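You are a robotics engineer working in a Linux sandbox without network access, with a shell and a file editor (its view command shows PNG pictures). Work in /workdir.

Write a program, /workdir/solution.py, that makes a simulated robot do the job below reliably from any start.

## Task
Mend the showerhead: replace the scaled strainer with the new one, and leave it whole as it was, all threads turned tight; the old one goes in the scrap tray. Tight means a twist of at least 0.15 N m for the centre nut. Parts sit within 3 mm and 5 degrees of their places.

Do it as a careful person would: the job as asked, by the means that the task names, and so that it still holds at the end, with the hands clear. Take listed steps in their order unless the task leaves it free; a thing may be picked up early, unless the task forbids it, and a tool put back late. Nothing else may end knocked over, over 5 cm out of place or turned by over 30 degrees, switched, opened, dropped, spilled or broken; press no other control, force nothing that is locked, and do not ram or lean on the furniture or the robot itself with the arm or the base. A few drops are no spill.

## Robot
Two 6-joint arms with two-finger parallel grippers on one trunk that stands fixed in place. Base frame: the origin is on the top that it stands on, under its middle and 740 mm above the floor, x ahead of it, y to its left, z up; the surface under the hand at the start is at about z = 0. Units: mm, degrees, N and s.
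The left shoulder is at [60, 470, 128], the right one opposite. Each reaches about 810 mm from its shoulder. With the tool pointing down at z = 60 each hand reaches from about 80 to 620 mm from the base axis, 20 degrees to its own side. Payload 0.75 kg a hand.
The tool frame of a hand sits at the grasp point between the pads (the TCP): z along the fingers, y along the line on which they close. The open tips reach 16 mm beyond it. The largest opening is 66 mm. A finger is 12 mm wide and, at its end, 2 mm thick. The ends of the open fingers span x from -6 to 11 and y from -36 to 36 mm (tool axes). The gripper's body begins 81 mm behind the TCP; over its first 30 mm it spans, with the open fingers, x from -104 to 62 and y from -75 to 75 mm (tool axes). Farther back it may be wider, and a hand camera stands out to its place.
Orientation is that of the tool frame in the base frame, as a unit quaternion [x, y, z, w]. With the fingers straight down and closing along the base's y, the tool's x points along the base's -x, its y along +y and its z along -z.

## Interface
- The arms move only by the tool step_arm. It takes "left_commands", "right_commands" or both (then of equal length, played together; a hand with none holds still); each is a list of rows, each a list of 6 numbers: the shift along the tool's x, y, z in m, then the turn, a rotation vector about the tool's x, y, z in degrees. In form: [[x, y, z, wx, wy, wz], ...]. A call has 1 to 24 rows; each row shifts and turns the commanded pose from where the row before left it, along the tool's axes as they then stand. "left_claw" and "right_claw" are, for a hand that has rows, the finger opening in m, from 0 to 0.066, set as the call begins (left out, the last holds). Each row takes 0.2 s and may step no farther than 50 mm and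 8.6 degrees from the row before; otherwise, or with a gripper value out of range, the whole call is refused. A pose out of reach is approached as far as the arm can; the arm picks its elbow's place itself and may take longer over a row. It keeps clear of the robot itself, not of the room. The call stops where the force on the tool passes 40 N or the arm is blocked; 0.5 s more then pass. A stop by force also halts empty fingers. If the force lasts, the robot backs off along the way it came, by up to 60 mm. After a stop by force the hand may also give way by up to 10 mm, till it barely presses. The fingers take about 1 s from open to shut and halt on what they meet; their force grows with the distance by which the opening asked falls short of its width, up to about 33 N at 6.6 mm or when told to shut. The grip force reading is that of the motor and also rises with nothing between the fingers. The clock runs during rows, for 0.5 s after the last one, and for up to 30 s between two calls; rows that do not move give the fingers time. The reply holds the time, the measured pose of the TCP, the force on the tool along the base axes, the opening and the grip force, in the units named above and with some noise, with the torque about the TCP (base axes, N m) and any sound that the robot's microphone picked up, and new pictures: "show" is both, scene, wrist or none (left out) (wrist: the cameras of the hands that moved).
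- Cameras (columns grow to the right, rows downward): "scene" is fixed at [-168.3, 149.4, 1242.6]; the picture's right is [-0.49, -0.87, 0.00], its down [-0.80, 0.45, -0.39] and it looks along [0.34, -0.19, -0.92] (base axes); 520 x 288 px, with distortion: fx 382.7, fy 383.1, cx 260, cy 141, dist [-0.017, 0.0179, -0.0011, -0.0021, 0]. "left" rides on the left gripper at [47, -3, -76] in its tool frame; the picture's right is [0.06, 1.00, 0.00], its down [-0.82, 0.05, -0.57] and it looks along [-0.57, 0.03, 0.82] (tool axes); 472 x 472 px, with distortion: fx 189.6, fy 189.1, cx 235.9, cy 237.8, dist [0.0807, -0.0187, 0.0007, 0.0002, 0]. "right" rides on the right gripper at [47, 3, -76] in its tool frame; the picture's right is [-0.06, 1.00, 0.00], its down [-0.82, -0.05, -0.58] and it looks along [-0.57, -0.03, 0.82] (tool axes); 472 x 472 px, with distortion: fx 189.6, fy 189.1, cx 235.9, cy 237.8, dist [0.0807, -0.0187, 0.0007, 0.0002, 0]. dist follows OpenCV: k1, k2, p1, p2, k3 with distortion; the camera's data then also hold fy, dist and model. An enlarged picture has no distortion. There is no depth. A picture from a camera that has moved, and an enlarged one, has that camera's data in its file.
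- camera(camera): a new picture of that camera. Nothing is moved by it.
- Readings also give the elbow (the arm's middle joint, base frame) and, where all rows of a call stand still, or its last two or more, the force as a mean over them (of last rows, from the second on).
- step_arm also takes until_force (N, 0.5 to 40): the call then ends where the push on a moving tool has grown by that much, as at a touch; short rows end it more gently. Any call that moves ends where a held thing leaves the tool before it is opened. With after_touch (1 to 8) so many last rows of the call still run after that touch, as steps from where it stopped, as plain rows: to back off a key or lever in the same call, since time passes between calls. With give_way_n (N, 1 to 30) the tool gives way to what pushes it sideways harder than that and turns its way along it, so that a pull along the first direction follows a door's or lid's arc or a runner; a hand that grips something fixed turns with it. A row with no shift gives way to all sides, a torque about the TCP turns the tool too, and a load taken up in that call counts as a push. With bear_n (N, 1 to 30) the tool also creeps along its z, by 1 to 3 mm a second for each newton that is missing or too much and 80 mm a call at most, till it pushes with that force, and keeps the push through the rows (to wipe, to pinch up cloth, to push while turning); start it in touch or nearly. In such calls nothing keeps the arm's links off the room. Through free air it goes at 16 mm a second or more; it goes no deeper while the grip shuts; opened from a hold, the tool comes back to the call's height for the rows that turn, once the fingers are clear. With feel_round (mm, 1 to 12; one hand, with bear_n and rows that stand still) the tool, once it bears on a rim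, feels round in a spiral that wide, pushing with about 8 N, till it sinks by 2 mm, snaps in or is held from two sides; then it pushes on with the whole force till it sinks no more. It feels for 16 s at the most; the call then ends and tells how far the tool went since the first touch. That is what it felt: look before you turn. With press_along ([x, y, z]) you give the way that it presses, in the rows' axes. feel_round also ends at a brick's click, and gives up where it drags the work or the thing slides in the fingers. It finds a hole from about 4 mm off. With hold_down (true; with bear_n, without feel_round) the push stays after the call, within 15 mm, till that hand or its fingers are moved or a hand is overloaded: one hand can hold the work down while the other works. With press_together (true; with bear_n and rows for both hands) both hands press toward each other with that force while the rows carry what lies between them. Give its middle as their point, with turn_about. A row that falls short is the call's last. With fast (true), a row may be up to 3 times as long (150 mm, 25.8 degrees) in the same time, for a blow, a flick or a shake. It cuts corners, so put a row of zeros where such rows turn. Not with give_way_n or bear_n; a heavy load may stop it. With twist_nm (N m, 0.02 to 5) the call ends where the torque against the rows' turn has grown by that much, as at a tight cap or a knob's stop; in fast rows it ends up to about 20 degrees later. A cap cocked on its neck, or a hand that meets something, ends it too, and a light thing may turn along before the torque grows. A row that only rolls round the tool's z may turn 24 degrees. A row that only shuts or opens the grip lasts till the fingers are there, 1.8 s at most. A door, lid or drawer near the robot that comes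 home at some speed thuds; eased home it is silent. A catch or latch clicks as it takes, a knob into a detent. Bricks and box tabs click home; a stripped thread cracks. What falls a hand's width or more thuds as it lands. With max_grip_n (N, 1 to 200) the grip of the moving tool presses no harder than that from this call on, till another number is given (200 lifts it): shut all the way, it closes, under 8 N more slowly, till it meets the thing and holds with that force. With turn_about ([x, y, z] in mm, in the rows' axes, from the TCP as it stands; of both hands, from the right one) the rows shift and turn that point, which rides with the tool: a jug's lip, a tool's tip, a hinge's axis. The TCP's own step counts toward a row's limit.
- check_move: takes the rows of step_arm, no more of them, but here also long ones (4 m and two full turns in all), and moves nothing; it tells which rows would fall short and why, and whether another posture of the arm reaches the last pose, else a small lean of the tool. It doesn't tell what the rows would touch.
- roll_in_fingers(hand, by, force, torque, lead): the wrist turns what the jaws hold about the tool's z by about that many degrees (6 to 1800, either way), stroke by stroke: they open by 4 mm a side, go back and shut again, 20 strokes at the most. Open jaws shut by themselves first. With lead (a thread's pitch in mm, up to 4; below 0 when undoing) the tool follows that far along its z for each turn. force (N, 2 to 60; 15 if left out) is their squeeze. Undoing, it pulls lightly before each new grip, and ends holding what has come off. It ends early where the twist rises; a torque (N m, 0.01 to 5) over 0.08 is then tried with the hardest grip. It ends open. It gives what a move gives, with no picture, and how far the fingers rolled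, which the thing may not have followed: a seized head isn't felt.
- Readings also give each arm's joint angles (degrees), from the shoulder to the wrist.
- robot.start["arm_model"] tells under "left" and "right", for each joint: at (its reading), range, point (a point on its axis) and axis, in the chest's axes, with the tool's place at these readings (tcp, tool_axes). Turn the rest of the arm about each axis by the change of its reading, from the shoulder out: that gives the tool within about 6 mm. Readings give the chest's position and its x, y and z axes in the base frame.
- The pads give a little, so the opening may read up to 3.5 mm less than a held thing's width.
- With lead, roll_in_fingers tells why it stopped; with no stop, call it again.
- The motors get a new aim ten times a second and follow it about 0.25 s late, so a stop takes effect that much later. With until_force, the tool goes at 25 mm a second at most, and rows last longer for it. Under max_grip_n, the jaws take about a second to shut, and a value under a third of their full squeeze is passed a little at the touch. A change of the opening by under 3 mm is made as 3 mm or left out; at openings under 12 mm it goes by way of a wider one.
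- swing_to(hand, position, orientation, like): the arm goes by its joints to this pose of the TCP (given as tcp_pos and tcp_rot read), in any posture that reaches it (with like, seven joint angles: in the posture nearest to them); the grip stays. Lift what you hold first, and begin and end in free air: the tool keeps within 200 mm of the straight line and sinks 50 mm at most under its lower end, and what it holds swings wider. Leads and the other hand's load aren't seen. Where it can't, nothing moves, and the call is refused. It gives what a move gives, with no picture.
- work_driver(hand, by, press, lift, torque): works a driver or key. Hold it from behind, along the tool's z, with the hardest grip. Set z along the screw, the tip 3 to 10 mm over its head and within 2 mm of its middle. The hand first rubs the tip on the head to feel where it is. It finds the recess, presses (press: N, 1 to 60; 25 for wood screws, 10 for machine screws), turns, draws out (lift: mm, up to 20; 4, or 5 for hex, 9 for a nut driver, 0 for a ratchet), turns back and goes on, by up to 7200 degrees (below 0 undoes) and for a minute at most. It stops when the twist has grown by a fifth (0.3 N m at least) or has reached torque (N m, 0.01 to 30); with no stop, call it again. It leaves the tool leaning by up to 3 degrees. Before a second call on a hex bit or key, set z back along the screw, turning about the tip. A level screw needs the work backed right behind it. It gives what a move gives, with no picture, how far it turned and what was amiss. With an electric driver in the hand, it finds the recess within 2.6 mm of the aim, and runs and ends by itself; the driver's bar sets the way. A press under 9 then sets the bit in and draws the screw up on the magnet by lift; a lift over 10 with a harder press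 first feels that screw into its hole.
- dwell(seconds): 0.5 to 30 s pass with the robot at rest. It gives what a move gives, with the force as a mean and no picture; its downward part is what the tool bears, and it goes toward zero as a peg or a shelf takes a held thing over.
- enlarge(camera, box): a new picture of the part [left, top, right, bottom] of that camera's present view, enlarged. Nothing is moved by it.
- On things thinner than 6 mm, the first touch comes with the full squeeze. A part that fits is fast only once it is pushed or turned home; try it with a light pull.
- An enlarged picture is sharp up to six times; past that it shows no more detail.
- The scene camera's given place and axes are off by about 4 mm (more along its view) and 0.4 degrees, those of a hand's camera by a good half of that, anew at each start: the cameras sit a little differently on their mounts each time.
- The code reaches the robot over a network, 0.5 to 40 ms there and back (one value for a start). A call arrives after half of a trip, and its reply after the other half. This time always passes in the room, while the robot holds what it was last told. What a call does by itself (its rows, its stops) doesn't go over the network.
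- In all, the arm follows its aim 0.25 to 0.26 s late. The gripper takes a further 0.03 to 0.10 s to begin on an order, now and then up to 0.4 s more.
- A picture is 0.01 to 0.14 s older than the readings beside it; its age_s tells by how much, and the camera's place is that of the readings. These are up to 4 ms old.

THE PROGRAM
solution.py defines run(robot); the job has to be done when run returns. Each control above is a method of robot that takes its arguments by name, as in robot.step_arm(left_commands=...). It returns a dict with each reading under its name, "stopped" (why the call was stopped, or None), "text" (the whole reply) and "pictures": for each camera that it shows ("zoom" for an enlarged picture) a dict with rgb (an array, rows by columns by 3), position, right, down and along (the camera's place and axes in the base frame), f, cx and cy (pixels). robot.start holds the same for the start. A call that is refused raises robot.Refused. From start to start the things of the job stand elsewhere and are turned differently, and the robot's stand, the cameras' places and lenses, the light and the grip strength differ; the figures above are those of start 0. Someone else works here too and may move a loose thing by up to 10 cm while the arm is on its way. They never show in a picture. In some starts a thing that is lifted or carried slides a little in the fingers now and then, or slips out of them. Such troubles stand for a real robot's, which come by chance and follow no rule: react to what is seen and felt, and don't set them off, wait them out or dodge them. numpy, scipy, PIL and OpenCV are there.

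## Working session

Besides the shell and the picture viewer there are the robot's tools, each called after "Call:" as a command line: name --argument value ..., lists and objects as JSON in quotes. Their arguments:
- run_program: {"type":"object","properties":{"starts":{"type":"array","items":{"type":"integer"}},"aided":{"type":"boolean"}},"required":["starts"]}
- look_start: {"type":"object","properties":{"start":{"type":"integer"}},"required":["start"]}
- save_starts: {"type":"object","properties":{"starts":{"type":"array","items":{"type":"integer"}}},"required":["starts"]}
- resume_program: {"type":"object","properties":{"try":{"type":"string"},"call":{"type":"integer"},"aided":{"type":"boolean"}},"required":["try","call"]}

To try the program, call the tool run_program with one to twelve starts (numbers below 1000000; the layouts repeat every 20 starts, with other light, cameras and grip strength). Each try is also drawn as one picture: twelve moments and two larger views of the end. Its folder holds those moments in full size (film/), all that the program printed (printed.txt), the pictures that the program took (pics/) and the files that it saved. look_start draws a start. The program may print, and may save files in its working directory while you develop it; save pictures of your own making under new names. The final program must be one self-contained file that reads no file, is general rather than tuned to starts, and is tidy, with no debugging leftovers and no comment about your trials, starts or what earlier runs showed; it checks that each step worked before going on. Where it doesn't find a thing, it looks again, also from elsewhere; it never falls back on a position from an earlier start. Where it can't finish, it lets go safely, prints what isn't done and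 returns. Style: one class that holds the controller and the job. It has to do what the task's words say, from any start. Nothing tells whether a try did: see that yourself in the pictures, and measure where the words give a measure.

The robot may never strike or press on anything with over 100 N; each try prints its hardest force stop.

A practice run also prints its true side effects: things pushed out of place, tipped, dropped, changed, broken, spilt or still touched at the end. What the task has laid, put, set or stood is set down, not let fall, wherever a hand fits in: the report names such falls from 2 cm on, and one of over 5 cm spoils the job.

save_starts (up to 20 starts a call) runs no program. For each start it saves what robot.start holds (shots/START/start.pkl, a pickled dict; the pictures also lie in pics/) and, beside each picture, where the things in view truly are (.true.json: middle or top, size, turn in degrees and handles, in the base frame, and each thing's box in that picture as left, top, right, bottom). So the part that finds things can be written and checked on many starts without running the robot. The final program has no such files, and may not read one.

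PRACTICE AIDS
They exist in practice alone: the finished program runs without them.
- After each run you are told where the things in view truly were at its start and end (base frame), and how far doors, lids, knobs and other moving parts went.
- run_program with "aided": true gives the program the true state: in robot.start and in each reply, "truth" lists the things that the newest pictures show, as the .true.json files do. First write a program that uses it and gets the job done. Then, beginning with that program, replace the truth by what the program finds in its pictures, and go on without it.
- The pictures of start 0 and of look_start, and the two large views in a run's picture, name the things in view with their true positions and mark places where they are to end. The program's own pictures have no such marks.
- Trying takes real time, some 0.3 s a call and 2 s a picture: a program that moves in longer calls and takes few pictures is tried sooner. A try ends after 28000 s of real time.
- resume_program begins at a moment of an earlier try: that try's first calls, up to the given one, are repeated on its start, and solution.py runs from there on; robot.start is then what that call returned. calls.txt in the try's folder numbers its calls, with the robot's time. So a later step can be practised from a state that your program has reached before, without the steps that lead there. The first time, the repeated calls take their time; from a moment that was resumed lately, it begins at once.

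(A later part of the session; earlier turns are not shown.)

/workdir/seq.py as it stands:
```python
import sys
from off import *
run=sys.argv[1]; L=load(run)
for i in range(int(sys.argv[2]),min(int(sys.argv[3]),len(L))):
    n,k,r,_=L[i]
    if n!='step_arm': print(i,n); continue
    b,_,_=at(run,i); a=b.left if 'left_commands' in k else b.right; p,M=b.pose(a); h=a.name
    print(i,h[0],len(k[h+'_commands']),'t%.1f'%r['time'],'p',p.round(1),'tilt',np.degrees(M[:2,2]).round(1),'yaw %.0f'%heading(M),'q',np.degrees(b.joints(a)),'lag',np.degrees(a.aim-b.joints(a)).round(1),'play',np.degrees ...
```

```bash
cd /workdir && python3 seq.py 015_start1 151 215 | cut -c1-230;  python3 seq.py 015_start1 264 278 | cut -c1-230
```

```text
151 l 14 t243.3 p [316.2  14.3 127.1] tilt [0.5 0.9] yaw 73 q [ 60.97  36.05  55.36   0.07  88.64 134.1 ] lag [   0.1   -0.1    0.2    0.5   -0.4 -249.3] play [0.2 1.1 0.4 0.2 0.2 0.3] F [2.5, -1.8, 2.6] gap 24.3
152 l 1 t244.1 p [316.2  14.3 127.1] tilt [0.5 0.9] yaw 74 q [ 60.97  36.05  55.36   0.08  88.64 134.4 ] lag [ 0.1 -0.5  0.2  0.5 -0.4  0.4] play [0.2 1.1 0.4 0.2 0.2 0.3] F [0.8, -0.8, 2.1] gap 24.3
153 l 2 t245.2 p [315.3  13.9 127.3] tilt [0.8 1.1] yaw 73 q [ 61.23  36.04  55.36  -0.29  88.66 134.39] lag [-0.3  0.   0.   0.4 -0.  -0.3] play [0.2 1.1 0.4 0.2 0.2 0.3] F [1.5, -1.9, -0.1] gap 42.6
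154 l 13 t248.4 p [315.4  12.5 130.1] tilt [0.7 0.6] yaw 165 q [  61.19   36.04   54.8    -0.1    88.9  -134.53] lag [ -0.2   0.    0.6   0.2  -0.3 268.6] play [0.2 1.1 0.4 0.2 0.2 0.3] F [2.0, -4.0, 0.7] gap 42.6
155 enlarge
156 l 2 t249.5 p [314.5  12.4 127.3] tilt [0.3 1.4] yaw 165 q [  61.27   36.72   54.15   -0.11   89.67 -134.4 ] lag [-0.3 -0.7  1.2  0.2 -1.  -0.7] play [0.2 1.1 0.4 0.2 0.2 0.3] F [-9.9, 16.7, -3.7] gap 42.6
157 l 1 t250.4 p [314.4  11.7 131.1] tilt [0.5 1.2] yaw 165 q [  61.35   36.69   53.47   -0.15   90.19 -134.31] lag [-0.2  0.8  1.3  0.1 -1.  -0.2] play [0.2 1.1 0.4 0.2 0.2 0.3] F [1.5, -0.4, 1.3] gap 42.6
158 l 2 t251.6 p [315.2  13.  131.1] tilt [0.5 1.5] yaw 165 q [  61.26   36.69   53.49   -0.3    90.38 -134.3 ] lag [ 0.   0.   0.7  0.2 -0.7 -0.1] play [0.2 1.1 0.4 0.2 0.2 0.3] F [-5.7, 11.7, -0.2] gap 25.1
159 l 6 t253.3 p [315.3  12.8 131.1] tilt [0.7 1.5] yaw -176 q [  61.34   36.68   53.51   -0.51   90.32 -114.7 ] lag [ -0.1   0.    0.6   0.4  -0.6 -19.7] play [0.2 1.1 0.4 0.2 0.2 0.3] F [7.7, -11.5, 8.3] gap 25.1
160 l 14 t256.7 p [316.   13.4 131.1] tilt [1.  1.6] yaw 74 q [ 61.34  36.58  53.68  -0.7   90.19 135.2 ] lag [  -0.1    0.1    0.5    0.6   -0.5 -249.6] play [0.2 1.1 0.4 0.2 0.2 0.3] F [4.6, -2.7, 0.9] gap 25.1
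161 l 2 t257.6 p [315.9  13.4 131.2] tilt [1.  1.6] yaw 74 q [ 61.34  36.57  53.68  -0.7   90.19 135.39] lag [-0.1 -0.3  0.5  0.6 -0.5  0.2] play [0.2 1.1 0.4 0.2 0.2 0.3] F [3.2, -5.5, -5.2] gap 25.1
162 l 1 t258.4 p [315.8  13.4 131.2] tilt [1.2 1.8] yaw 74 q [ 61.47  36.57  53.68  -1.02  90.2  135.5 ] lag [-0.1 -1.5 -0.   0.3 -0.  -0.3] play [0.2 1.1 0.4 0.2 0.2 0.3] F [-2.7, 8.1, -7.8] gap 25.1
163 l 2 t259.9 p [315.8  13.3 131.2] tilt [1.3 1.7] yaw 74 q [ 61.48  36.58  53.67  -1.02  90.19 135.5 ] lag [-0.1 -0.   0.   0.3 -0.  -0.1] play [0.2 1.1 0.4 0.2 0.2 0.3] F [3.3, -5.5, 3.3] gap 42.2
164 l 13 t263.1 p [314.7  11.7 134.4] tilt [1.3 1.5] yaw 165 q [  61.63   36.57   53.07   -0.96   90.57 -133.6 ] lag [ -0.3  -0.    0.6   0.3  -0.4 269. ] play [0.2 1.1 0.4 0.2 0.2 0.3] F [2.6, -5.2, 2.3] gap 42.2
165 enlarge
166 l 4 t264.6 p [313.2  10.6 127.2] tilt [0.2 0.3] yaw 164 q [  61.28   36.19   55.1     0.47   88.42 -134.68] lag [ 0.1  0.4 -1.4 -1.2  1.8  0. ] play [0.2 1.1 0.4 0.2 0.2 0.3] F [10.5, -19.6, 2.8] gap 42.2
167 l 2 t265.5 p [313.4  11.6 130.8] tilt [0.1 0.5] yaw 164 q [  61.2    36.16   54.47    0.48   89.29 -134.6 ] lag [-0.6 -1.6  1.7  0.6 -1.4 -0.8] play [0.2 1.1 0.4 0.2 0.2 0.3] F [-2.0, 3.4, -5.0] gap 42.2
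168 l 2 t266.4 p [313.4  11.5 130.4] tilt [0.1 0.6] yaw 165 q [  61.2    36.22   54.42    0.51   89.31 -134.32] lag [-0.4 -1.3  0.7 -0.  -0.3 -0.4] play [0.2 1.1 0.4 0.2 0.2 0.3] F [-1.2, 1.5, 3.4] gap 42.2
169 l 2 t267.3 p [313.4  11.5 130.4] tilt [0.1 0.6] yaw 165 q [  61.2    36.23   54.42    0.49   89.33 -134.32] lag [-0.4  1.3  0.1 -0.   0.3 -0.3] play [0.2 1.2 0.4 0.2 0.2 0.3] F [-3.4, 4.3, 0.8] gap 42.2
170 l 2 t268.3 p [313.8  11.9 130.3] tilt [0.1 0.6] yaw 165 q [  61.16   36.2    54.48    0.48   89.3  -134.3 ] lag [-0.4  1.3 -0.1  0.   0.3 -0. ] play [0.2 1.2 0.4 0.2 0.2 0.3] F [-3.1, 4.1, 2.3] gap 42.2
171 l 2 t269.2 p [314.1  11.9 130.3] tilt [0.1 0.6] yaw 165 q [  61.11   36.23   54.42    0.51   89.31 -134.31] lag [-0.3  1.3 -0.  -0.   0.3 -0. ] play [0.2 1.2 0.4 0.2 0.2 0.3] F [-0.1, -0.6, 4.5] gap 42.2
172 l 2 t270.1 p [314.5  12.2 127.9] tilt [-0.   0.8] yaw 165 q [  61.07   36.47   54.46    0.49   89.28 -134.29] lag [-0.3  1.1  0.  -0.   0.3 -0. ] play [0.2 1.2 0.4 0.2 0.2 0.3] F [-6.7, 11.5, -2.0] gap 42.2
173 l 2 t271.1 p [315.2  12.4 131.4] tilt [-0.   0.8] yaw 165 q [  60.99   36.51   53.74    0.48   89.97 -134.17] lag [-0.3  1.1  0.7  0.  -0.3 -0.1] play [0.2 1.2 0.4 0.2 0.2 0.3] F [-7.8, 12.1, -4.0] gap 42.2
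174 l 2 t272.0 p [315.3  12.1 127.9] tilt [-0.4  1.5] yaw 165 q [  60.99   37.38   52.87    0.48   90.79 -134.1 ] lag [-0.3 -0.9  1.6  0.  -1.2 -0.2] play [0.2 1.2 0.4 0.2 0.2 0.3] F [-8.2, 17.0, -4.1] gap 42.2
175 l 1 t272.7 p [315.7  11.5 130. ] tilt [-0.3  1.4] yaw 165 q [  61.     37.38   52.47    0.47   90.99 -134.14] lag [-0.   0.6  1.3  0.  -0.7 -0. ] play [0.2 1.2 0.4 0.2 0.2 0.3] F [-2.1, 5.1, -1.9] gap 42.2
176 l 2 t274.1 p [316.3  12.8 131.5] tilt [-0.3  1.5] yaw 165 q [  60.9    37.33   52.27    0.38   91.4  -134.13] lag [ 0.1  0.   0.6  0.1 -0.6  0. ] play [0.2 1.2 0.4 0.2 0.2 0.3] F [1.5, -0.5, -0.1] gap 25.5
177 l 6 t275.8 p [316.4  12.4 131.3] tilt [-0.2  1.4] yaw -175 q [  60.94   37.29   52.39    0.3    91.2  -114.51] lag [  0.1   0.1   0.5   0.2  -0.4 -19.6] play [0.2 1.2 0.4 0.2 0.2 0.3] F [6.2, -8.5, 7.0] gap 25.5
178 l 14 t279.2 p [315.8  12.2 132.1] tilt [-0.1  1.5] yaw 75 q [ 61.07  37.28  52.24   0.22  91.35 135.62] lag [  -0.1    0.1    0.6    0.3   -0.6 -249.7] play [0.2 1.2 0.4 0.2 0.2 0.3] F [1.1, 0.7, -1.3] gap 25.5
179 l 2 t280.2 p [316.   12.  133.8] tilt [0.  1.5] yaw 75 q [ 61.07  37.27  51.94   0.18  91.56 135.62] lag [-0.1 -0.3  0.9  0.3 -0.8  0.3] play [0.2 1.2 0.4 0.2 0.2 0.3] F [3.6, -5.3, -2.9] gap 25.5
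180 l 1 t280.9 p [315.9  11.6 135.4] tilt [0.3 1.6] yaw 75 q [ 61.21  37.29  51.6   -0.13  91.83 135.8 ] lag [-0.1 -1.5  0.6  0.3 -0.5 -0.2] play [0.2 1.2 0.4 0.2 0.2 0.3] F [-1.8, 3.5, -3.0] gap 25.5
181 l 2 t282.4 p [316.   11.7 135.3] tilt [0.4 1.6] yaw 75 q [ 61.23  37.3   51.61  -0.19  91.83 135.81] lag [-0.2 -0.   0.3  0.4 -0.3 -0.2] play [0.2 1.2 0.4 0.2 0.2 0.3] F [-0.7, 0.7, -1.0] gap 42.2
182 l 13 t285.6 p [315.1  10.2 138.6] tilt [0.3 1.2] yaw 165 q [  61.3    37.26   51.04   -0.02   92.15 -134.11] lag [ -0.2   0.    0.9   0.2  -0.6 269.7] play [0.2 1.2 0.4 0.2 0.2 0.3] F [-6.9, 11.6, -4.2] gap 42.2
183 enlarge
184 l 5 t287.3 p [313.8  11.8 128.6] tilt [0.  0.2] yaw 165 q [  61.06   35.97   55.2     0.71   88.52 -134.67] lag [ 0.   1.3 -3.3 -0.5  3.  -0.3] play [0.2 1.2 0.4 0.2 0.2 0.3] F [9.4, -19.6, 2.2] gap 42.2
185 l 2 t288.2 p [313.1  12.5 131. ] tilt [-0.1  0.4] yaw 165 q [  61.1    35.89   54.89    0.7    89.11 -134.49] lag [-0.5 -1.4  1.3  0.4 -1.3 -0.9] play [0.2 1.2 0.4 0.2 0.2 0.3] F [-5.0, 10.2, -4.9] gap 42.2
186 l 2 t289.2 p [314.4  12.2 129. ] tilt [-0.   0.3] yaw 165 q [  60.99   36.06   54.97    0.7    88.78 -134.38] lag [-0.3 -0.1  0.2  0.   0.1 -0.3] play [0.2 1.2 0.4 0.2 0.2 0.3] F [-7.9, 12.9, -2.0] gap 42.2
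187 l 2 t290.1 p [314.5  13.2 130.4] tilt [-0.2  0.5] yaw 165 q [  60.92   36.08   54.68    0.72   89.3  -134.2 ] lag [-0.3  1.2  0.2 -0.  -0.5 -0.3] play [0.3 1.2 0.4 0.2 0.2 0.3] F [-6.3, 9.7, -6.5] gap 42.2
188 l 2 t291.0 p [315.5  13.1 130.2] tilt [-0.1  0.5] yaw 165 q [  60.83   36.18   54.55    0.72   89.29 -134.29] lag [-0.2 -0.1  0.4 -0.  -0.2 -0.1] play [0.3 1.2 0.4 0.2 0.2 0.3] F [-6.1, 10.0, -0.8] gap 42.2
189 l 2 t291.9 p [315.4  13.1 129.1] tilt [-0.2  0.6] yaw 165 q [  60.84   36.29   54.56    0.73   89.28 -134.29] lag [-0.2  1.1  0.1 -0.  -0.3  0.1] play [0.3 1.2 0.4 0.2 0.2 0.3] F [-6.1, 11.6, -0.5] gap 42.2
190 l 1 t292.7 p [315.8  12.4 131.3] tilt [-0.1  0.4] yaw 165 q [  60.86   36.3    54.11    0.69   89.52 -134.22] lag [-0.   1.2  0.4  0.  -0.2 -0.1] play [0.3 1.2 0.4 0.2 0.2 0.3] F [-1.4, 5.1, -2.4] gap 42.2
191 l 2 t293.8 p [316.1  12.6 133.6] tilt [0.  0.5] yaw 165 q [  60.85   36.28   53.71    0.61   89.93 -134.22] lag [-0.   0.   0.9  0.1 -0.6 -0.1] play [0.3 1.2 0.4 0.2 0.2 0.3] F [-6.9, 13.3, -0.7] gap 25.5
192 l 6 t295.5 p [316.   12.5 133.6] tilt [0.1 0.5] yaw -175 q [  60.88   36.28   53.71    0.56   89.92 -114.32] lag [ -0.    0.    0.8   0.2  -0.6 -20. ] play [0.3 1.2 0.4 0.2 0.2 0.3] F [-4.8, 11.5, -1.1] gap 25.5
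193 l 14 t299.0 p [316.1  12.6 133.1] tilt [0.3 0.6] yaw 75 q [ 60.97  36.28  53.8    0.35  89.82 135.62] lag [  -0.1    0.     0.8    0.4   -0.5 -249.9] play [0.3 1.2 0.4 0.2 0.2 0.3] F [-2.9, 7.8, 0.0] gap 25.5
194 l 2 t299.9 p [316.   12.6 134.3] tilt [0.6 0.8] yaw 75 q [ 61.1   36.29  53.56   0.02  90.08 135.92] lag [-0.3 -0.4  1.   0.7 -0.8 -0.2] play [0.3 1.2 0.4 0.2 0.2 0.3] F [2.7, -3.7, 0.0] gap 25.5
195 l 1 t300.6 p [316.   12.5 134.6] tilt [0.9 0.9] yaw 75 q [ 61.23  36.3   53.49  -0.3   90.12 135.97] lag [-0.3 -1.6  0.3  0.7 -0.3 -0.4] play [0.3 1.2 0.4 0.2 0.2 0.3] F [-3.8, 6.4, -0.2] gap 25.5
196 l 2 t302.2 p [316.   12.5 134.7] tilt [0.9 0.9] yaw 75 q [ 61.23  36.31  53.46  -0.3   90.15 135.99] lag [-0.1 -0.   0.1  0.3 -0.1 -0.1] play [0.3 1.2 0.4 0.2 0.2 0.3] F [2.2, -5.1, 2.3] gap 42.2
197 l 13 t305.3 p [314.6  10.6 138.7] tilt [0.9 0.6] yaw 165 q [  61.4    36.27   52.76   -0.2    90.58 -134.02] lag [ -0.3   0.    0.8   0.2  -0.5 269.9] play [0.3 1.2 0.4 0.2 0.2 0.3] F [-4.9, 10.9, -3.8] gap 42.2
198 enlarge
199 l 5 t307.1 p [314.5  10.9 128.6] tilt [0.2 0.1] yaw 164 q [  61.08   36.03   55.11    0.61   88.3  -135.19] lag [ 0.   0.3 -1.6 -0.6  1.8  0.3] play [0.3 1.2 0.4 0.2 0.2 0.3] F [9.7, -19.5, 3.1] gap 42.2
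200 l 2 t308.0 p [314.5  12.  131.1] tilt [0.1 0.2] yaw 164 q [  61.02   36.     54.69    0.65   88.99 -135.11] lag [-0.4 -1.4  1.4  0.4 -1.1 -0.4] play [0.3 1.2 0.4 0.2 0.2 0.3] F [-2.2, 2.5, -1.7] gap 42.2
201 l 2 t308.9 p [314.7  12.5 130.7] tilt [0.1 0.5] yaw 164 q [  61.03   36.1    54.59    0.49   89.2  -135.11] lag [-0.3 -0.1  0.5  0.1 -0.3 -0.1] play [0.3 1.2 0.4 0.2 0.2 0.3] F [-3.8, 5.0, 1.9] gap 42.2
202 l 2 t309.9 p [315.1  11.8 127.9] tilt [0.  0.7] yaw 164 q [  61.02   36.51   54.4     0.49   89.18 -135.11] lag [-0.4  0.9  0.3  0.2  0.1 -0. ] play [0.3 1.2 0.4 0.2 0.2 0.3] F [-9.7, 16.9, -4.2] gap 42.2
203 l 2 t310.8 p [316.4  12.1 132.5] tilt [0.4 0.7] yaw 164 q [  61.02   36.48   53.58    0.14   89.91 -135.11] lag [-0.3  1.1  1.   0.3 -0.7  0. ] play [0.3 1.2 0.4 0.2 0.2 0.3] F [-5.9, 12.7, -5.1] gap 42.2
204 l 2 t311.7 p [312.9  10.  129.1] tilt [0.1 1.5] yaw 164 q [  61.49   37.31   52.78    0.09   90.67 -135.1 ] lag [-0.8 -0.8  1.6  0.4 -1.1 -0. ] play [0.3 1.2 0.4 0.2 0.2 0.3] F [-10.3, 17.8, -4.9] gap 42.2
205 l 4 t313.0 p [315.   10.5 129.9] tilt [0.2 0.1] yaw 164 q [  61.05   36.26   54.46    0.62   88.78 -135.2 ] lag [ 0.3  1.8 -0.9 -0.5  1.6  0.1] play [0.3 1.2 0.4 0.2 0.2 0.3] F [9.8, -19.2, 2.9] gap 42.2
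206 l 2 t314.0 p [315.2  12.1 130.2] tilt [-0.1  0.6] yaw 164 q [  60.95   36.46   54.05    0.63   89.58 -135.1 ] lag [-0.4 -1.9  2.   0.4 -1.6 -0.4] play [0.3 1.2 0.4 0.2 0.2 0.3] F [-9.5, 16.8, -4.3] gap 42.2
207 l 1 t314.7 p [314.7  10.8 134. ] tilt [0.3 0.6] yaw 164 q [  61.19   36.49   53.28    0.3    90.1  -134.88] lag [-0.5  1.1  1.2  0.3 -0.7 -0.3] play [0.3 1.2 0.4 0.2 0.2 0.3] F [-5.0, 9.6, -5.2] gap 42.2
208 l 2 t316.0 p [316.8  12.  133.7] tilt [0.5 0.7] yaw 164 q [  61.     36.5    53.3     0.11   90.11 -134.91] lag [-0.1 -0.   0.7  0.5 -0.5 -0.2] play [0.3 1.2 0.4 0.2 0.2 0.3] F [2.8, -3.1, 1.3] gap 25.5
209 l 6 t317.8 p [317.   12.3 133.7] tilt [0.4 0.8] yaw -176 q [  60.97   36.51   53.29    0.09   90.17 -115.33] lag [ -0.   -0.1   0.8   0.5  -0.6 -19.8] play [0.3 1.2 0.4 0.2 0.2 0.3] F [-2.3, 6.9, 0.9] gap 25.5
210 l 14 t321.1 p [315.6  11.6 134.3] tilt [0.5 0.5] yaw 73 q [ 61.11  36.32  53.51   0.23  89.92 134.33] lag [  -0.2    0.1    0.5    0.4   -0.3 -249.4] play [0.3 1.2 0.4 0.2 0.2 0.3] F [0.4, -0.1, -1.2] gap 25.5
211 l 2 t322.2 p [316.   10.2 138.6] tilt [0.9 0.3] yaw 74 q [ 61.24  36.33  52.68  -0.01  90.34 134.6 ] lag [-0.3 -0.3  1.4  0.6 -0.8  0.3] play [0.3 1.2 0.4 0.2 0.2 0.3] F [7.0, -11.6, -1.8] gap 25.5
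212 l 6 t323.9 p [315.2   9.3 149.7] tilt [ 0.4 -0.5] yaw 73 q [ 61.05  36.1   50.97   0.82  91.87 133.92] lag [ 0.1 -1.4  2.5 -0.6 -1.9  0.4] play [0.3 1.2 0.4 0.2 0.2 0.3] F [0.6, -2.0, -5.6] gap 25.5
213 enlarge
214 l 22 t329.0 p [257.2 182.7 156.8] tilt [-0.4 -1.2] yaw -55 q [ 54.99  -0.93 104.69   1.88  75.11  -0.82] lag [  5.6  35.9 -53.7  -0.7  17.1 134.6] play [0.3 1.2 0.4 0.2 0.2 0.3] F [6.3, -10.9, 1.6] gap 25.5
264 camera
265 l 12 t396.9 p [317.   12.2 153.6] tilt [0.4 0. ] yaw -61 q [60.84 36.1  50.2   0.51 93.12 -0.29] lag [  0.2 -29.7  17.8   0.1  10.7  60.6] play [0.2 1.1 0.4 0.3 0.2 0.3] F [-10.1, 16.5, -4.9] gap 42.6
266 enlarge
267 enlarge
268 l 12 t400.1 p [317.7   8.4 115.8] tilt [ 0.1 -0.1] yaw -61 q [60.83 37.13 55.62  0.89 86.7  -0.1 ] lag [-0.3 -0.  -5.5 -0.2  6.5 -0.4] play [0.2 1.1 0.4 0.3 0.2 0.3] F [1.3, -1.5, 5.0] gap 42.6
269 l 7 t402.0 p [318.3   9.5  98.3] tilt [ 0.1 -0.1] yaw -61 q [60.71 37.3  58.68  0.88 83.48 -0.22] lag [-0.2  0.8 -2.1  0.3  2.8  0.1] play [0.2 1.1 0.4 0.3 0.2 0.3] F [1.0, -2.5, 4.1] gap 42.6
270 l 2 t402.9 p [316.1   9.3  98.8] tilt [-0.1  0.1] yaw -61 q [60.93 37.29 58.6   0.91 83.83 -0.3 ] lag [-0.4  1.1  0.5 -0.1 -0.4 -0.2] play [0.2 1.1 0.4 0.3 0.2 0.3] F [-4.9, 9.8, -4.0] gap 42.6
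271 l 2 t403.9 p [316.9   9.2  99.9] tilt [-0. -0.] yaw -61 q [60.87 37.28 58.41  0.89 83.9  -0.3 ] lag [ 0.1  0.   0.3 -0.  -0.1  0.1] play [0.2 1.1 0.4 0.3 0.2 0.3] F [-5.2, 7.8, -2.5] gap 42.6
272 l 2 t404.8 p [317.9   8.9  97. ] tilt [-0.1  0.2] yaw -61 q [60.78 37.77 58.09  0.9  83.99 -0.29] lag [-0.2 -0.5  0.5  0.  -0.4 -0. ] play [0.2 1.1 0.4 0.3 0.2 0.3] F [-9.5, 16.5, -3.4] gap 42.6
273 l 2 t405.7 p [317.8   9.   99.4] tilt [-0.2  0.3] yaw -61 q [60.78 37.79 57.59  0.89 84.59 -0.29] lag [-0.2  0.8  0.8  0.  -0.7 -0. ] play [0.2 1.1 0.4 0.3 0.2 0.3] F [7.7, -14.2, 0.1] gap 42.6
274 l 1 t406.4 p [318.2   7.9 100.4] tilt [-0.1  0.1] yaw -61 q [60.8  37.79 57.39  0.91 84.48 -0.34] lag [-0.3 -1.3  0.7 -0.  -0.1  0. ] play [0.2 1.1 0.4 0.3 0.1 0.3] F [-6.0, 10.8, -5.0] gap 42.6
275 l 2 t408.4 p [318.2   7.4 103.5] tilt [0.  0.1] yaw -61 q [60.86 37.78 56.83  0.82 85.02 -0.29] lag [-0.1  0.   0.8  0.1 -0.4  0. ] play [0.2 1.1 0.4 0.3 0.1 0.3] F [0.8, -0.8, 0.9] gap 21.3
276 l 21 t413.1 p [319.3   6.4 150.4] tilt [ 0.1 -0.1] yaw -61 q [60.78 37.93 47.6   0.89 93.9  -0.21] lag [ 0.  -0.1 10.  -0.  -9.3 -0.1] play [0.2 1.1 0.4 0.3 0.1 0.3] F [-7.1, 14.5, -4.6] gap 21.3
277 enlarge
```

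```bash
cd /workdir && ls && cat p_head.py p_motion.py
```

```text
base0.py
base1.py
base2.py
cal.py
col.py
dev.py
j1.py
j2.py
j3.py
j4.py
j5.py
j6.py
jall.py
kin.py
lag.py
mk.py
mont.py
off.py
old
p_circ.py
p_find.py
p_hand.py
p_head.py
p_job.py
p_motion.py
p_vis0.py
p_vision.py
parts.txt
pics
plot.py
runs
seq.py
shots
show.py
solution.py
start0
tab.py
tau.py
vis.py
"""Mend a showerhead: take it apart, swap the strainer, and put it together again.

Lengths are in mm and angles in degrees, but joint angles in radians. The place of a part is
the middle of its underside. A hold is the pose of a part in the frame of the tool that has it.
"""
from types import SimpleNamespace

import cv2
import numpy as np
from scipy import ndimage, signal
from scipy.optimize import least_squares
from scipy.spatial import cKDTree
from scipy.spatial.transform import Rotation

UP = np.array([0.0, 0.0, 1.0])


def turn(degrees):
    """The rotation matrix of a rotation vector."""
    return Rotation.from_rotvec(degrees, degrees=True).as_matrix()


def turn_of(matrix):
    """The rotation vector of a rotation matrix."""
    return Rotation.from_matrix(matrix).as_rotvec(degrees=True)


def norm(vectors):
    return np.linalg.norm(vectors, axis=-1)


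def apart(one, other):
    """The distance between points as seen from above."""
    return norm((one - other)[..., :2])


def wrap(angle, period=360.0):
    return (angle + period / 2) % period - period / 2


def level(point, z):
    return np.array([point[0], point[1], z], float)


def pointing_down(yaw, lean=0.0):
    """Tool axes with the fingers down and the camera facing along the heading yaw."""
    return turn(UP * yaw) @ turn([0, -lean, 0]) @ np.diag([-1.0, 1.0, -1.0])


def heading(axes):
    return np.degrees(np.arctan2(-axes[0, 1], axes[1, 1]))


def tilt(axes):
    return np.degrees(np.arcsin(min(norm(axes[:2, 2]), 1.0)))


def ring(radius, count):
    angles = 2 * np.pi * np.arange(count) / count
    return radius * np.c_[np.sin(angles), -np.cos(angles), np.zeros(count)]


def grid(centre, count, pitch):
    """A level square of points, count steps to each side of the centre."""
    steps = pitch * np.arange(-count, count + 1)
    return centre + np.stack(np.meshgrid(steps, steps, [0], indexing="ij"), -1)[:, :, 0]


# The robot: its moving joints, their dead bands, and sections through a gripper in tool axes.
JOINTS = [0, 1, 3, 4, 5, 6]
PLAY = np.radians([0.22, 1.05, 0.45, 0.24, 0.22, 0.25])
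PAD = 11.0
GRIPPER = np.array([
    [x, y, z] for low, high, half, z in [(-4, 10, 31, 10), (-16, 18, 44, -28), (-27, 27, 53, -55),
                                         (-27, 27, 77, -78), (36, 62, 13, -74), (-120, -65, 30, -93)]
    for x in np.linspace(low, high, 5) for y in np.linspace(-half, half, 9)])

# Heights in the base frame.
BOARD, TRAY_FLOOR, TRAY_RIM = 11.0, 15.0, 36.0
BOWL_RIM, THREAD_START, STUD_TOP, TRAVEL = 94.0, 110.0, 115.0, 153.0

# The centre nut: lead per turn, wrist stroke, and the twist that it gets in N m.
LEAD, STROKE, TIGHT = 1.0, 270.0, 0.28

# The parts. seat: height of the underside in the showerhead. circles: round edges, as radius and
# height. holes: drilled pattern, which repeats after the angle period. tint: a colour that the top
# must have, as radius, weights on the logarithms of red, green and blue, and least value.
# pads: height of the grip. width: finger gap when held. bias: place along the tool's x.
STRAINER = dict(seat=63.0, radius=20.0, holes=None, pads=8.5, width=38.9, opening=55, force=18, bias=3.0)
DISC = dict(pads=10.5, width=21.7, opening=42, force=25, bias=3.0)
PARTS = dict(
    nut=dict(name="centre nut", seat=104.0, radius=14.0, circles=[(12.8, 14)], holes=None,
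             tint=(7, [1, 0, -1], -0.15), pads=7.5, width=25.0, opening=42, force=25, bias=0.8),
    plate=dict(DISC, name="spray plate", seat=90.0, radius=48.0, circles=[(47.8, 3), (12, 14), (3.5, 14)],
               holes=np.vstack([ring(19, 12), ring(27, 18), ring(35, 24), ring(43, 30)]) + 3 * UP,
               hole=0.9, period=60, tint=(31, [1, 0, -1], -0.2)),
    spreader=dict(DISC, name="water spreader", seat=77.0, radius=40.0, circles=[(39.9, 3), (12, 13), (3.5, 13)],
                  holes=np.vstack([ring(20.95, 12), ring(32.9, 12)]) + 3 * UP,
                  hole=1.9, period=30, tint=(27, [-1, 0, 1], 0.15)),
    old=dict(STRAINER, name="scaled strainer", circles=[(19.6, 13.5), (3.5, 14)], tint=(12, [1, 0, -1], 0.17)),
    new=dict(STRAINER, name="new strainer", circles=[(17, 14), (19.6, 13.5), (7, 14), (3.5, 14)],
             tint=(5.3, [-0.5, 1, -0.5], 0.12)))


class ShowerheadMender:
    """The controller of both arms, their eyes, and the job."""

    def __init__(self, robot):
        self.robot = robot
        self.state = robot.start
        self.left, self.right = self.make_arm("left", 1), self.make_arm("right", -1)
        self.main, self.helper = self.right, self.left
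        self.parts = [SimpleNamespace(**sizes, place=None, axes=np.eye(3), yaw=None, fitted=key != "new")
                      for key, sizes in PARTS.items()]
        self.nut, self.plate, self.spreader, self.old, self.new = self.parts
        self.head = self.tray = None
        self.far_edge = 0.0
        self.nut_height = self.nut.seat
        self.idle_torques = []

    # ------------------------------------------------------------------ kinematics

    def make_arm(self, name, side):
        model = self.state["arm_model"][name]
        chest = np.array(self.state["chest position"])
        axes = np.array(model["axis"])[JOINTS]
        arm = SimpleNamespace(
            name=name, side=side, home=np.radians(model["at"])[JOINTS],
            points=np.array(model["point"])[JOINTS] + chest, axes=axes / norm(axes)[:, None],
            limits=np.radians(model["range"])[JOINTS], tcp=np.array(model["tcp"]) + chest,
            tool=turn(turn_of(np.array(model["tool_axes"]).T)),
            offsets=np.zeros(6), mount=np.zeros(6), play=PLAY.copy(), part=None, hold=None)
        self.forget_aim(arm)
        arm.lens = self.in_tool(arm, self.make_view(self.state["pictures"][name]))
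        return arm

    @staticmethod
    def forward(arm, joints):
        """Tool position, tool axes and Jacobian at these joint angles."""
        axes, shift, lines, points = np.eye(3), np.zeros(3), [], []
        turns = turn(arm.axes * np.degrees(joints - arm.home)[:, None])
        for axis, point, joint_turn in zip(arm.axes, arm.points, turns):
            lines.append(axes @ axis)
            points.append(axes @ point + shift)
            shift = shift + axes @ (point - joint_turn @ point)
            axes = axes @ joint_turn
        tcp, lines = axes @ arm.tcp + shift, np.array(lines)
        return tcp, axes @ arm.tool, np.vstack([np.cross(lines, tcp - np.array(points)).T, lines.T])

    def inverse(self, arm, position, axes, seed):
        """The joint readings that truly put the tool at this pose; None if out of reach."""
        joints = np.array(seed, float)
        for _ in range(40):
            tcp, tool, jacobian = self.forward(arm, joints + arm.offsets)
            error = np.r_[position - tcp, np.radians(turn_of(axes @ tool.T))]
            if np.abs(error).max() < 1e-3:
                joints[5] = wrap(joints[5], 2 * np.pi)
                room = np.minimum(joints - arm.limits[:, 0], arm.limits[:, 1] - joints)
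                return joints if np.all(room > np.radians([3, 3, 10, 3, 3, 3])) else None
            step = np.linalg.lstsq(jacobian, error, rcond=None)[0]
            joints += step * min(1.0, 0.3 / np.abs(step).max())
        return None

    def reaches(self, arm, position, axes):
        seed = arm.home.copy()
        seed[5] = arm.side * np.radians(wrap(heading(axes) - self.bearing(arm, position)))
        return self.inverse(arm, position, axes, seed) is not None

    def joints(self, arm):
        """The joint readings, refined by the tool's pose reading."""
        joints = np.radians(self.state[arm.name + "_joint angles"])[JOINTS]
        tcp, tool, jacobian = self.forward(arm, joints)
        axes = Rotation.from_quat(self.state[arm.name + "_tcp_rot"]).as_matrix()
        error = np.r_[self.state[arm.name + "_tcp_pos"] - tcp, np.radians(turn_of(axes @ tool.T))]
        weights = np.repeat([1 / 150, 0.7], 3)
        system = np.vstack([jacobian * weights[:, None], np.eye(6)])
        return joints + np.linalg.lstsq(system, np.r_[error * weights, np.zeros(6)], rcond=None)[0]

    def pose(self, arm):
        """Where the tool truly is, as far as the calibration tells."""
        return self.forward(arm, self.joints(arm) + arm.offsets)[:2]

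    def gap(self, arm):
        return self.state[arm.name + "_finger_gap"]

    @staticmethod
    def bearing(arm, point):
        """The heading from the shoulder to a point: the middle of the wrist's range there."""
        way = point - arm.points[0]
        return np.degrees(np.arctan2(way[1], way[0]))

    # ------------------------------------------------------------------ motion

    def call(self, control, **arguments):
        try:
            reply = getattr(self.robot, control)(**arguments)
        except self.robot.Refused as refusal:
            raise RuntimeError(f"the robot refused: {refusal}") from refusal
        if "left_tcp_pos" in reply:
            self.state = reply
        return reply

    def forget_aim(self, arm):
        arm.aim = self.joints(arm)
        arm.doubt = [np.diag([play, 0.15 * play]) ** 2 for play in PLAY]

    def learn_play(self, arm, ways):
        """Refine each joint's command and dead band from how far it trailed in free air."""
        trail = arm.aim - self.joints(arm)
        for i in np.nonzero(ways)[0]:
            row = np.array([1.0, ways[i]])
            doubt = arm.doubt[i] + np.diag(np.radians([0.02, 0.005]) ** 2)
            gain = doubt @ row / (row @ doubt @ row + np.radians(0.18) ** 2)
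            surprise = np.clip(trail[i] - ways[i] * arm.play[i], -1.5 * PLAY[i], 1.5 * PLAY[i])
            arm.aim[i] -= gain[0] * surprise
            arm.play[i] += gain[1] * surprise
            arm.doubt[i] = doubt - np.outer(gain, row @ doubt)

    def drive(self, arm, path, claw=None, **options):
        """Lead the command through these joint angles. False if the call was stopped."""
        if claw is not None:
            options[arm.name + "_claw"] = claw / 1000
        for first in range(0, len(path), 24):
            piece = path[first:first + 24]
            poses = [self.forward(arm, joints)[:2] for joints in [arm.aim] + piece]
            options[arm.name + "_commands"] = np.round([
                np.r_[tool.T @ (next_tcp - tcp) / 1000, turn_of(tool.T @ next_tool)]
                for (tcp, tool), (next_tcp, next_tool) in zip(poses, poses[1:])], 7).tolist()
            reply = self.call("step_arm", **options)
            arm.aim = piece[-1].copy()
            if reply["stopped"] or "out of reach" in reply["text"]:
                self.forget_aim(arm)
                return False
        return True

    def plan(self, arm, position, axes, step):
        """Joint angles along the straight way to a pose; None if it is out of reach."""
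        tcp, tool = self.pose(arm)
        middle = self.bearing(arm, tcp)
        start = middle + wrap(heading(tool) - middle)
        middle = self.bearing(arm, position)
        spin = middle + wrap(heading(axes) - middle) - start
        lean = turn_of(turn(-UP * spin) @ axes @ tool.T)
        count = int(max(norm(position - tcp) / step, abs(spin) / 6.5 + norm(lean) / 4.5, 1)) + 1
        path = [self.joints(arm)]
        for share in np.arange(1, count + 1) / count:
            path.append(self.inverse(arm, tcp + share * (position - tcp),
                                     turn(UP * spin * share) @ turn(lean * share) @ tool, path[-1]))
            if path[-1] is None:
                return None
        return path

    def follow(self, arm, commands, ways, **options):
        """Drive the arm, and learn from the joints that ended moving freely these ways."""
        if not self.drive(arm, commands + commands[-1:], **options):
            raise RuntimeError(self.state["stopped"] or f"the {arm.name} hand fell short")
        self.learn_play(arm, ways)

    def move(self, arm, position, axes=None, step=22.0, free=True, **options):
        """Go straight to a pose, leading each moving joint by its dead band."""
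        path = self.plan(arm, position, self.pose(arm)[1] if axes is None else axes, step)
        if path is None:
            raise RuntimeError(f"the {arm.name} hand cannot reach {np.round(position)}")
        lead, commands = np.zeros(6), []
        for before, after in zip(path, path[1:]):
            lead = np.clip(lead + np.degrees(after - before) / 0.04, -1, 1)
            if not commands:
                commands.append(before + 0.7 * lead * arm.play)
            commands.append(after + lead * arm.play)
        last = np.degrees(path[-1] - path[max(len(path) - 4, 0)])
        self.follow(arm, commands, np.sign(lead) * (free & (last * lead > 0.15) & (abs(last) < 2.5)), **options)

    def nudge(self, arm, shift, free=True):
        """Shift the pads a little by waist, shoulder and wrist alone; the other joints stay put."""
        joints = self.joints(arm)
        _, tool, jacobian = self.forward(arm, joints + arm.offsets)
        levers = jacobian[:3] + np.cross(jacobian[3:].T, tool[:, 2] * PAD).T
        change = np.zeros(6)
        change[[0, 1, 4]] = np.linalg.solve(levers[:, [0, 1, 4]], shift)
        change[np.abs(change) * norm(levers.T) < [0.25, 0.4, 0, 0, 0.2, 0]] = 0
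        ways = np.sign(change)
        self.follow(arm, [joints + change + ways * arm.play], ways * (free & (abs(np.degrees(change)) > 0.15)))

    def settle(self, arm, place, axes, offset, across=0.6, height=1.0, tries=12):
        """In free air, work a point of the tool up to a place, as closely as asked."""
        for done in range(tries):
            tcp, tool = self.pose(arm)
            error = place - tcp - tool @ offset
            slack = 1 + max(0.0, 3 * done / tries - 1.5)
            if norm(error[:2]) > 4 or abs(error[2]) > 6 or norm(turn_of(axes @ tool.T)) > 1.5 * slack:
                self.move(arm, place - axes @ offset, axes, step=4.0)
            elif norm(error[:2]) > across * slack or abs(error[2]) > height * slack:
                self.nudge(arm, error * [0.8, 0.8, 0.9 * (abs(error[2]) > 0.7 * height)])
            else:
                return

    def overhead(self, arm, position, axes):
        """The point for travelling over a position, drawn in a little where the arm is too short."""
        point = level(position, max(position[2], TRAVEL))
        inward = level(arm.points[0] - point, 0) / apart(arm.points[0], point)
        for drawn in range(0, 21, 4):
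            if self.reaches(arm, point + drawn * inward, axes):
                return point + drawn * inward
        return point

    def rise(self, arm):
        """Go straight up, clear of everything on the board."""
        tcp, tool = self.pose(arm)
        if tcp[2] < TRAVEL - 5:
            self.move(arm, self.overhead(arm, tcp, tool), step=12.0)

    def withdraw(self, arm):
        """Take a hand out of the way, to its own side."""
        rest = level(arm.points[0] + [190, -40 * arm.side, 0], 260)
        if apart(self.pose(arm)[0], rest) > 30:
            self.rise(arm)
            self.move(arm, rest, pointing_down(self.bearing(arm, rest)), step=30.0)

    def travel(self, arm, position, axes, **options):
        """Go up, across and down to a pose, with the other hand out of the way."""
        self.withdraw(self.left if arm is self.right else self.right)
        tcp, tool = self.pose(arm)
        if apart(position, tcp) > 6 or norm(turn_of(axes @ tool.T)) > 5:
            self.rise(arm)
            if position[2] < TRAVEL - 5:
                self.move(arm, self.overhead(arm, position, axes), axes, **options)
        self.move(arm, position, axes, step=22.0 if position[2] > TRAVEL - 5 else 12.0, **options)

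    def jaws(self, arm, opening, force=None):
        """Set the fingers while the arm neither pushes nor pulls."""
        options = {} if force is None else {"max_grip_n": force}
        self.drive(arm, [self.joints(arm)])
        self.drive(arm, [arm.aim] * 2, claw=opening, **options)

    def twist(self, arm, degrees, rise=0.0, pace=20.0, **options):
        """Roll the wrist, anticlockwise from above, while the command rises by so much."""
        count = int(np.ceil(abs(degrees) / pace))
        change = np.zeros(6)
        change[1] = rise / self.forward(arm, arm.aim)[2][2, 1]
        start = arm.aim + change
        change = np.radians([0, 0, 0, 0, 0, arm.side * degrees])
        return self.drive(arm, [start + change * i / count for i in range(count + 1)], **options)

    # ------------------------------------------------------------------ cameras

    @staticmethod
    def make_view(picture):
        axes = np.array([picture["right"], picture["down"], picture["along"]]).T
        return SimpleNamespace(
            rgb=picture["rgb"], position=np.array(picture["position"], float), axes=turn(turn_of(axes)),
            focal=np.array([picture["f"], picture.get("fy", picture["f"])]),
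            centre=np.array([picture["cx"], picture["cy"]]),
            dist=np.array(picture.get("dist", np.zeros(5)), float))

    @staticmethod
    def placed(view, position, axes):
        return SimpleNamespace(**{**vars(view), "position": position, "axes": axes})

    def in_tool(self, arm, view):
        """A hand camera's view, from the frame of the readings into the tool's."""
        tcp, tool, _ = self.forward(arm, self.joints(arm))
        return self.placed(view, tool.T @ (view.position - tcp), tool.T @ view.axes)

    def in_room(self, arm, view):
        """A hand camera's view, from the tool's frame into the calibrated base frame."""
        tcp, tool = self.pose(arm)
        return self.placed(view, tcp + tool @ (view.position + arm.mount[:3]),
                           tool @ turn(arm.mount[3:]) @ view.axes)

    @staticmethod
    def project(view, points):
        local = (points - view.position) @ view.axes
        depth = np.maximum(local[..., 2], 1.0)
        x, y = local[..., 0] / depth, local[..., 1] / depth
        k1, k2, p1, p2, _ = view.dist
        square = np.minimum(x * x + y * y, 3.5)
        gain = 1 + k1 * square + k2 * square ** 2
        return view.centre + view.focal * np.stack([
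            x * gain + 2 * p1 * x * y + p2 * (square + 2 * x * x),
            y * gain + 2 * p2 * x * y + p1 * (square + 2 * y * y)], -1)

    @staticmethod
    def on_plane(view, pixels, z):
        """Where the rays through these pixels meet the level z."""
        plain = (np.reshape(pixels, (-1, 1, 2)) - view.centre) / view.focal
        plain = cv2.undistortPoints(plain, np.eye(3), view.dist).reshape(-1, 2)
        rays = np.c_[plain, np.ones(len(plain))] @ view.axes.T
        return view.position + rays * ((z - view.position[2]) / np.minimum(rays[:, 2], -1e-6))[:, None]

    def picture(self, arm):
        reply = self.call("camera", camera=arm.name)
        return self.in_room(arm, self.in_tool(arm, self.make_view(reply["pictures"][arm.name])))

    def look(self, arm, point, radius):
        """An enlarged picture, by this hand's camera, of a ball round the point."""
        lens = self.in_room(arm, arm.lens)
        size = lens.rgb.shape[0]
        rim = ring(radius, 16)
        pixels = self.project(lens, point + np.vstack([rim + UP * radius / 3, rim - UP * radius / 3]))
        low, high = np.clip([pixels.min(0), pixels.max(0)], 0, size)
        width = int(np.clip((high - low).max(), size / 6, size - 2))
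        corner = np.clip((low + high - width) / 2, 0, size - width).astype(int)
        reply = self.call("enlarge", camera=arm.name, box=np.r_[corner, corner + width].tolist())
        return self.in_room(arm, self.in_tool(arm, self.make_view(reply["pictures"]["zoom"])))
```

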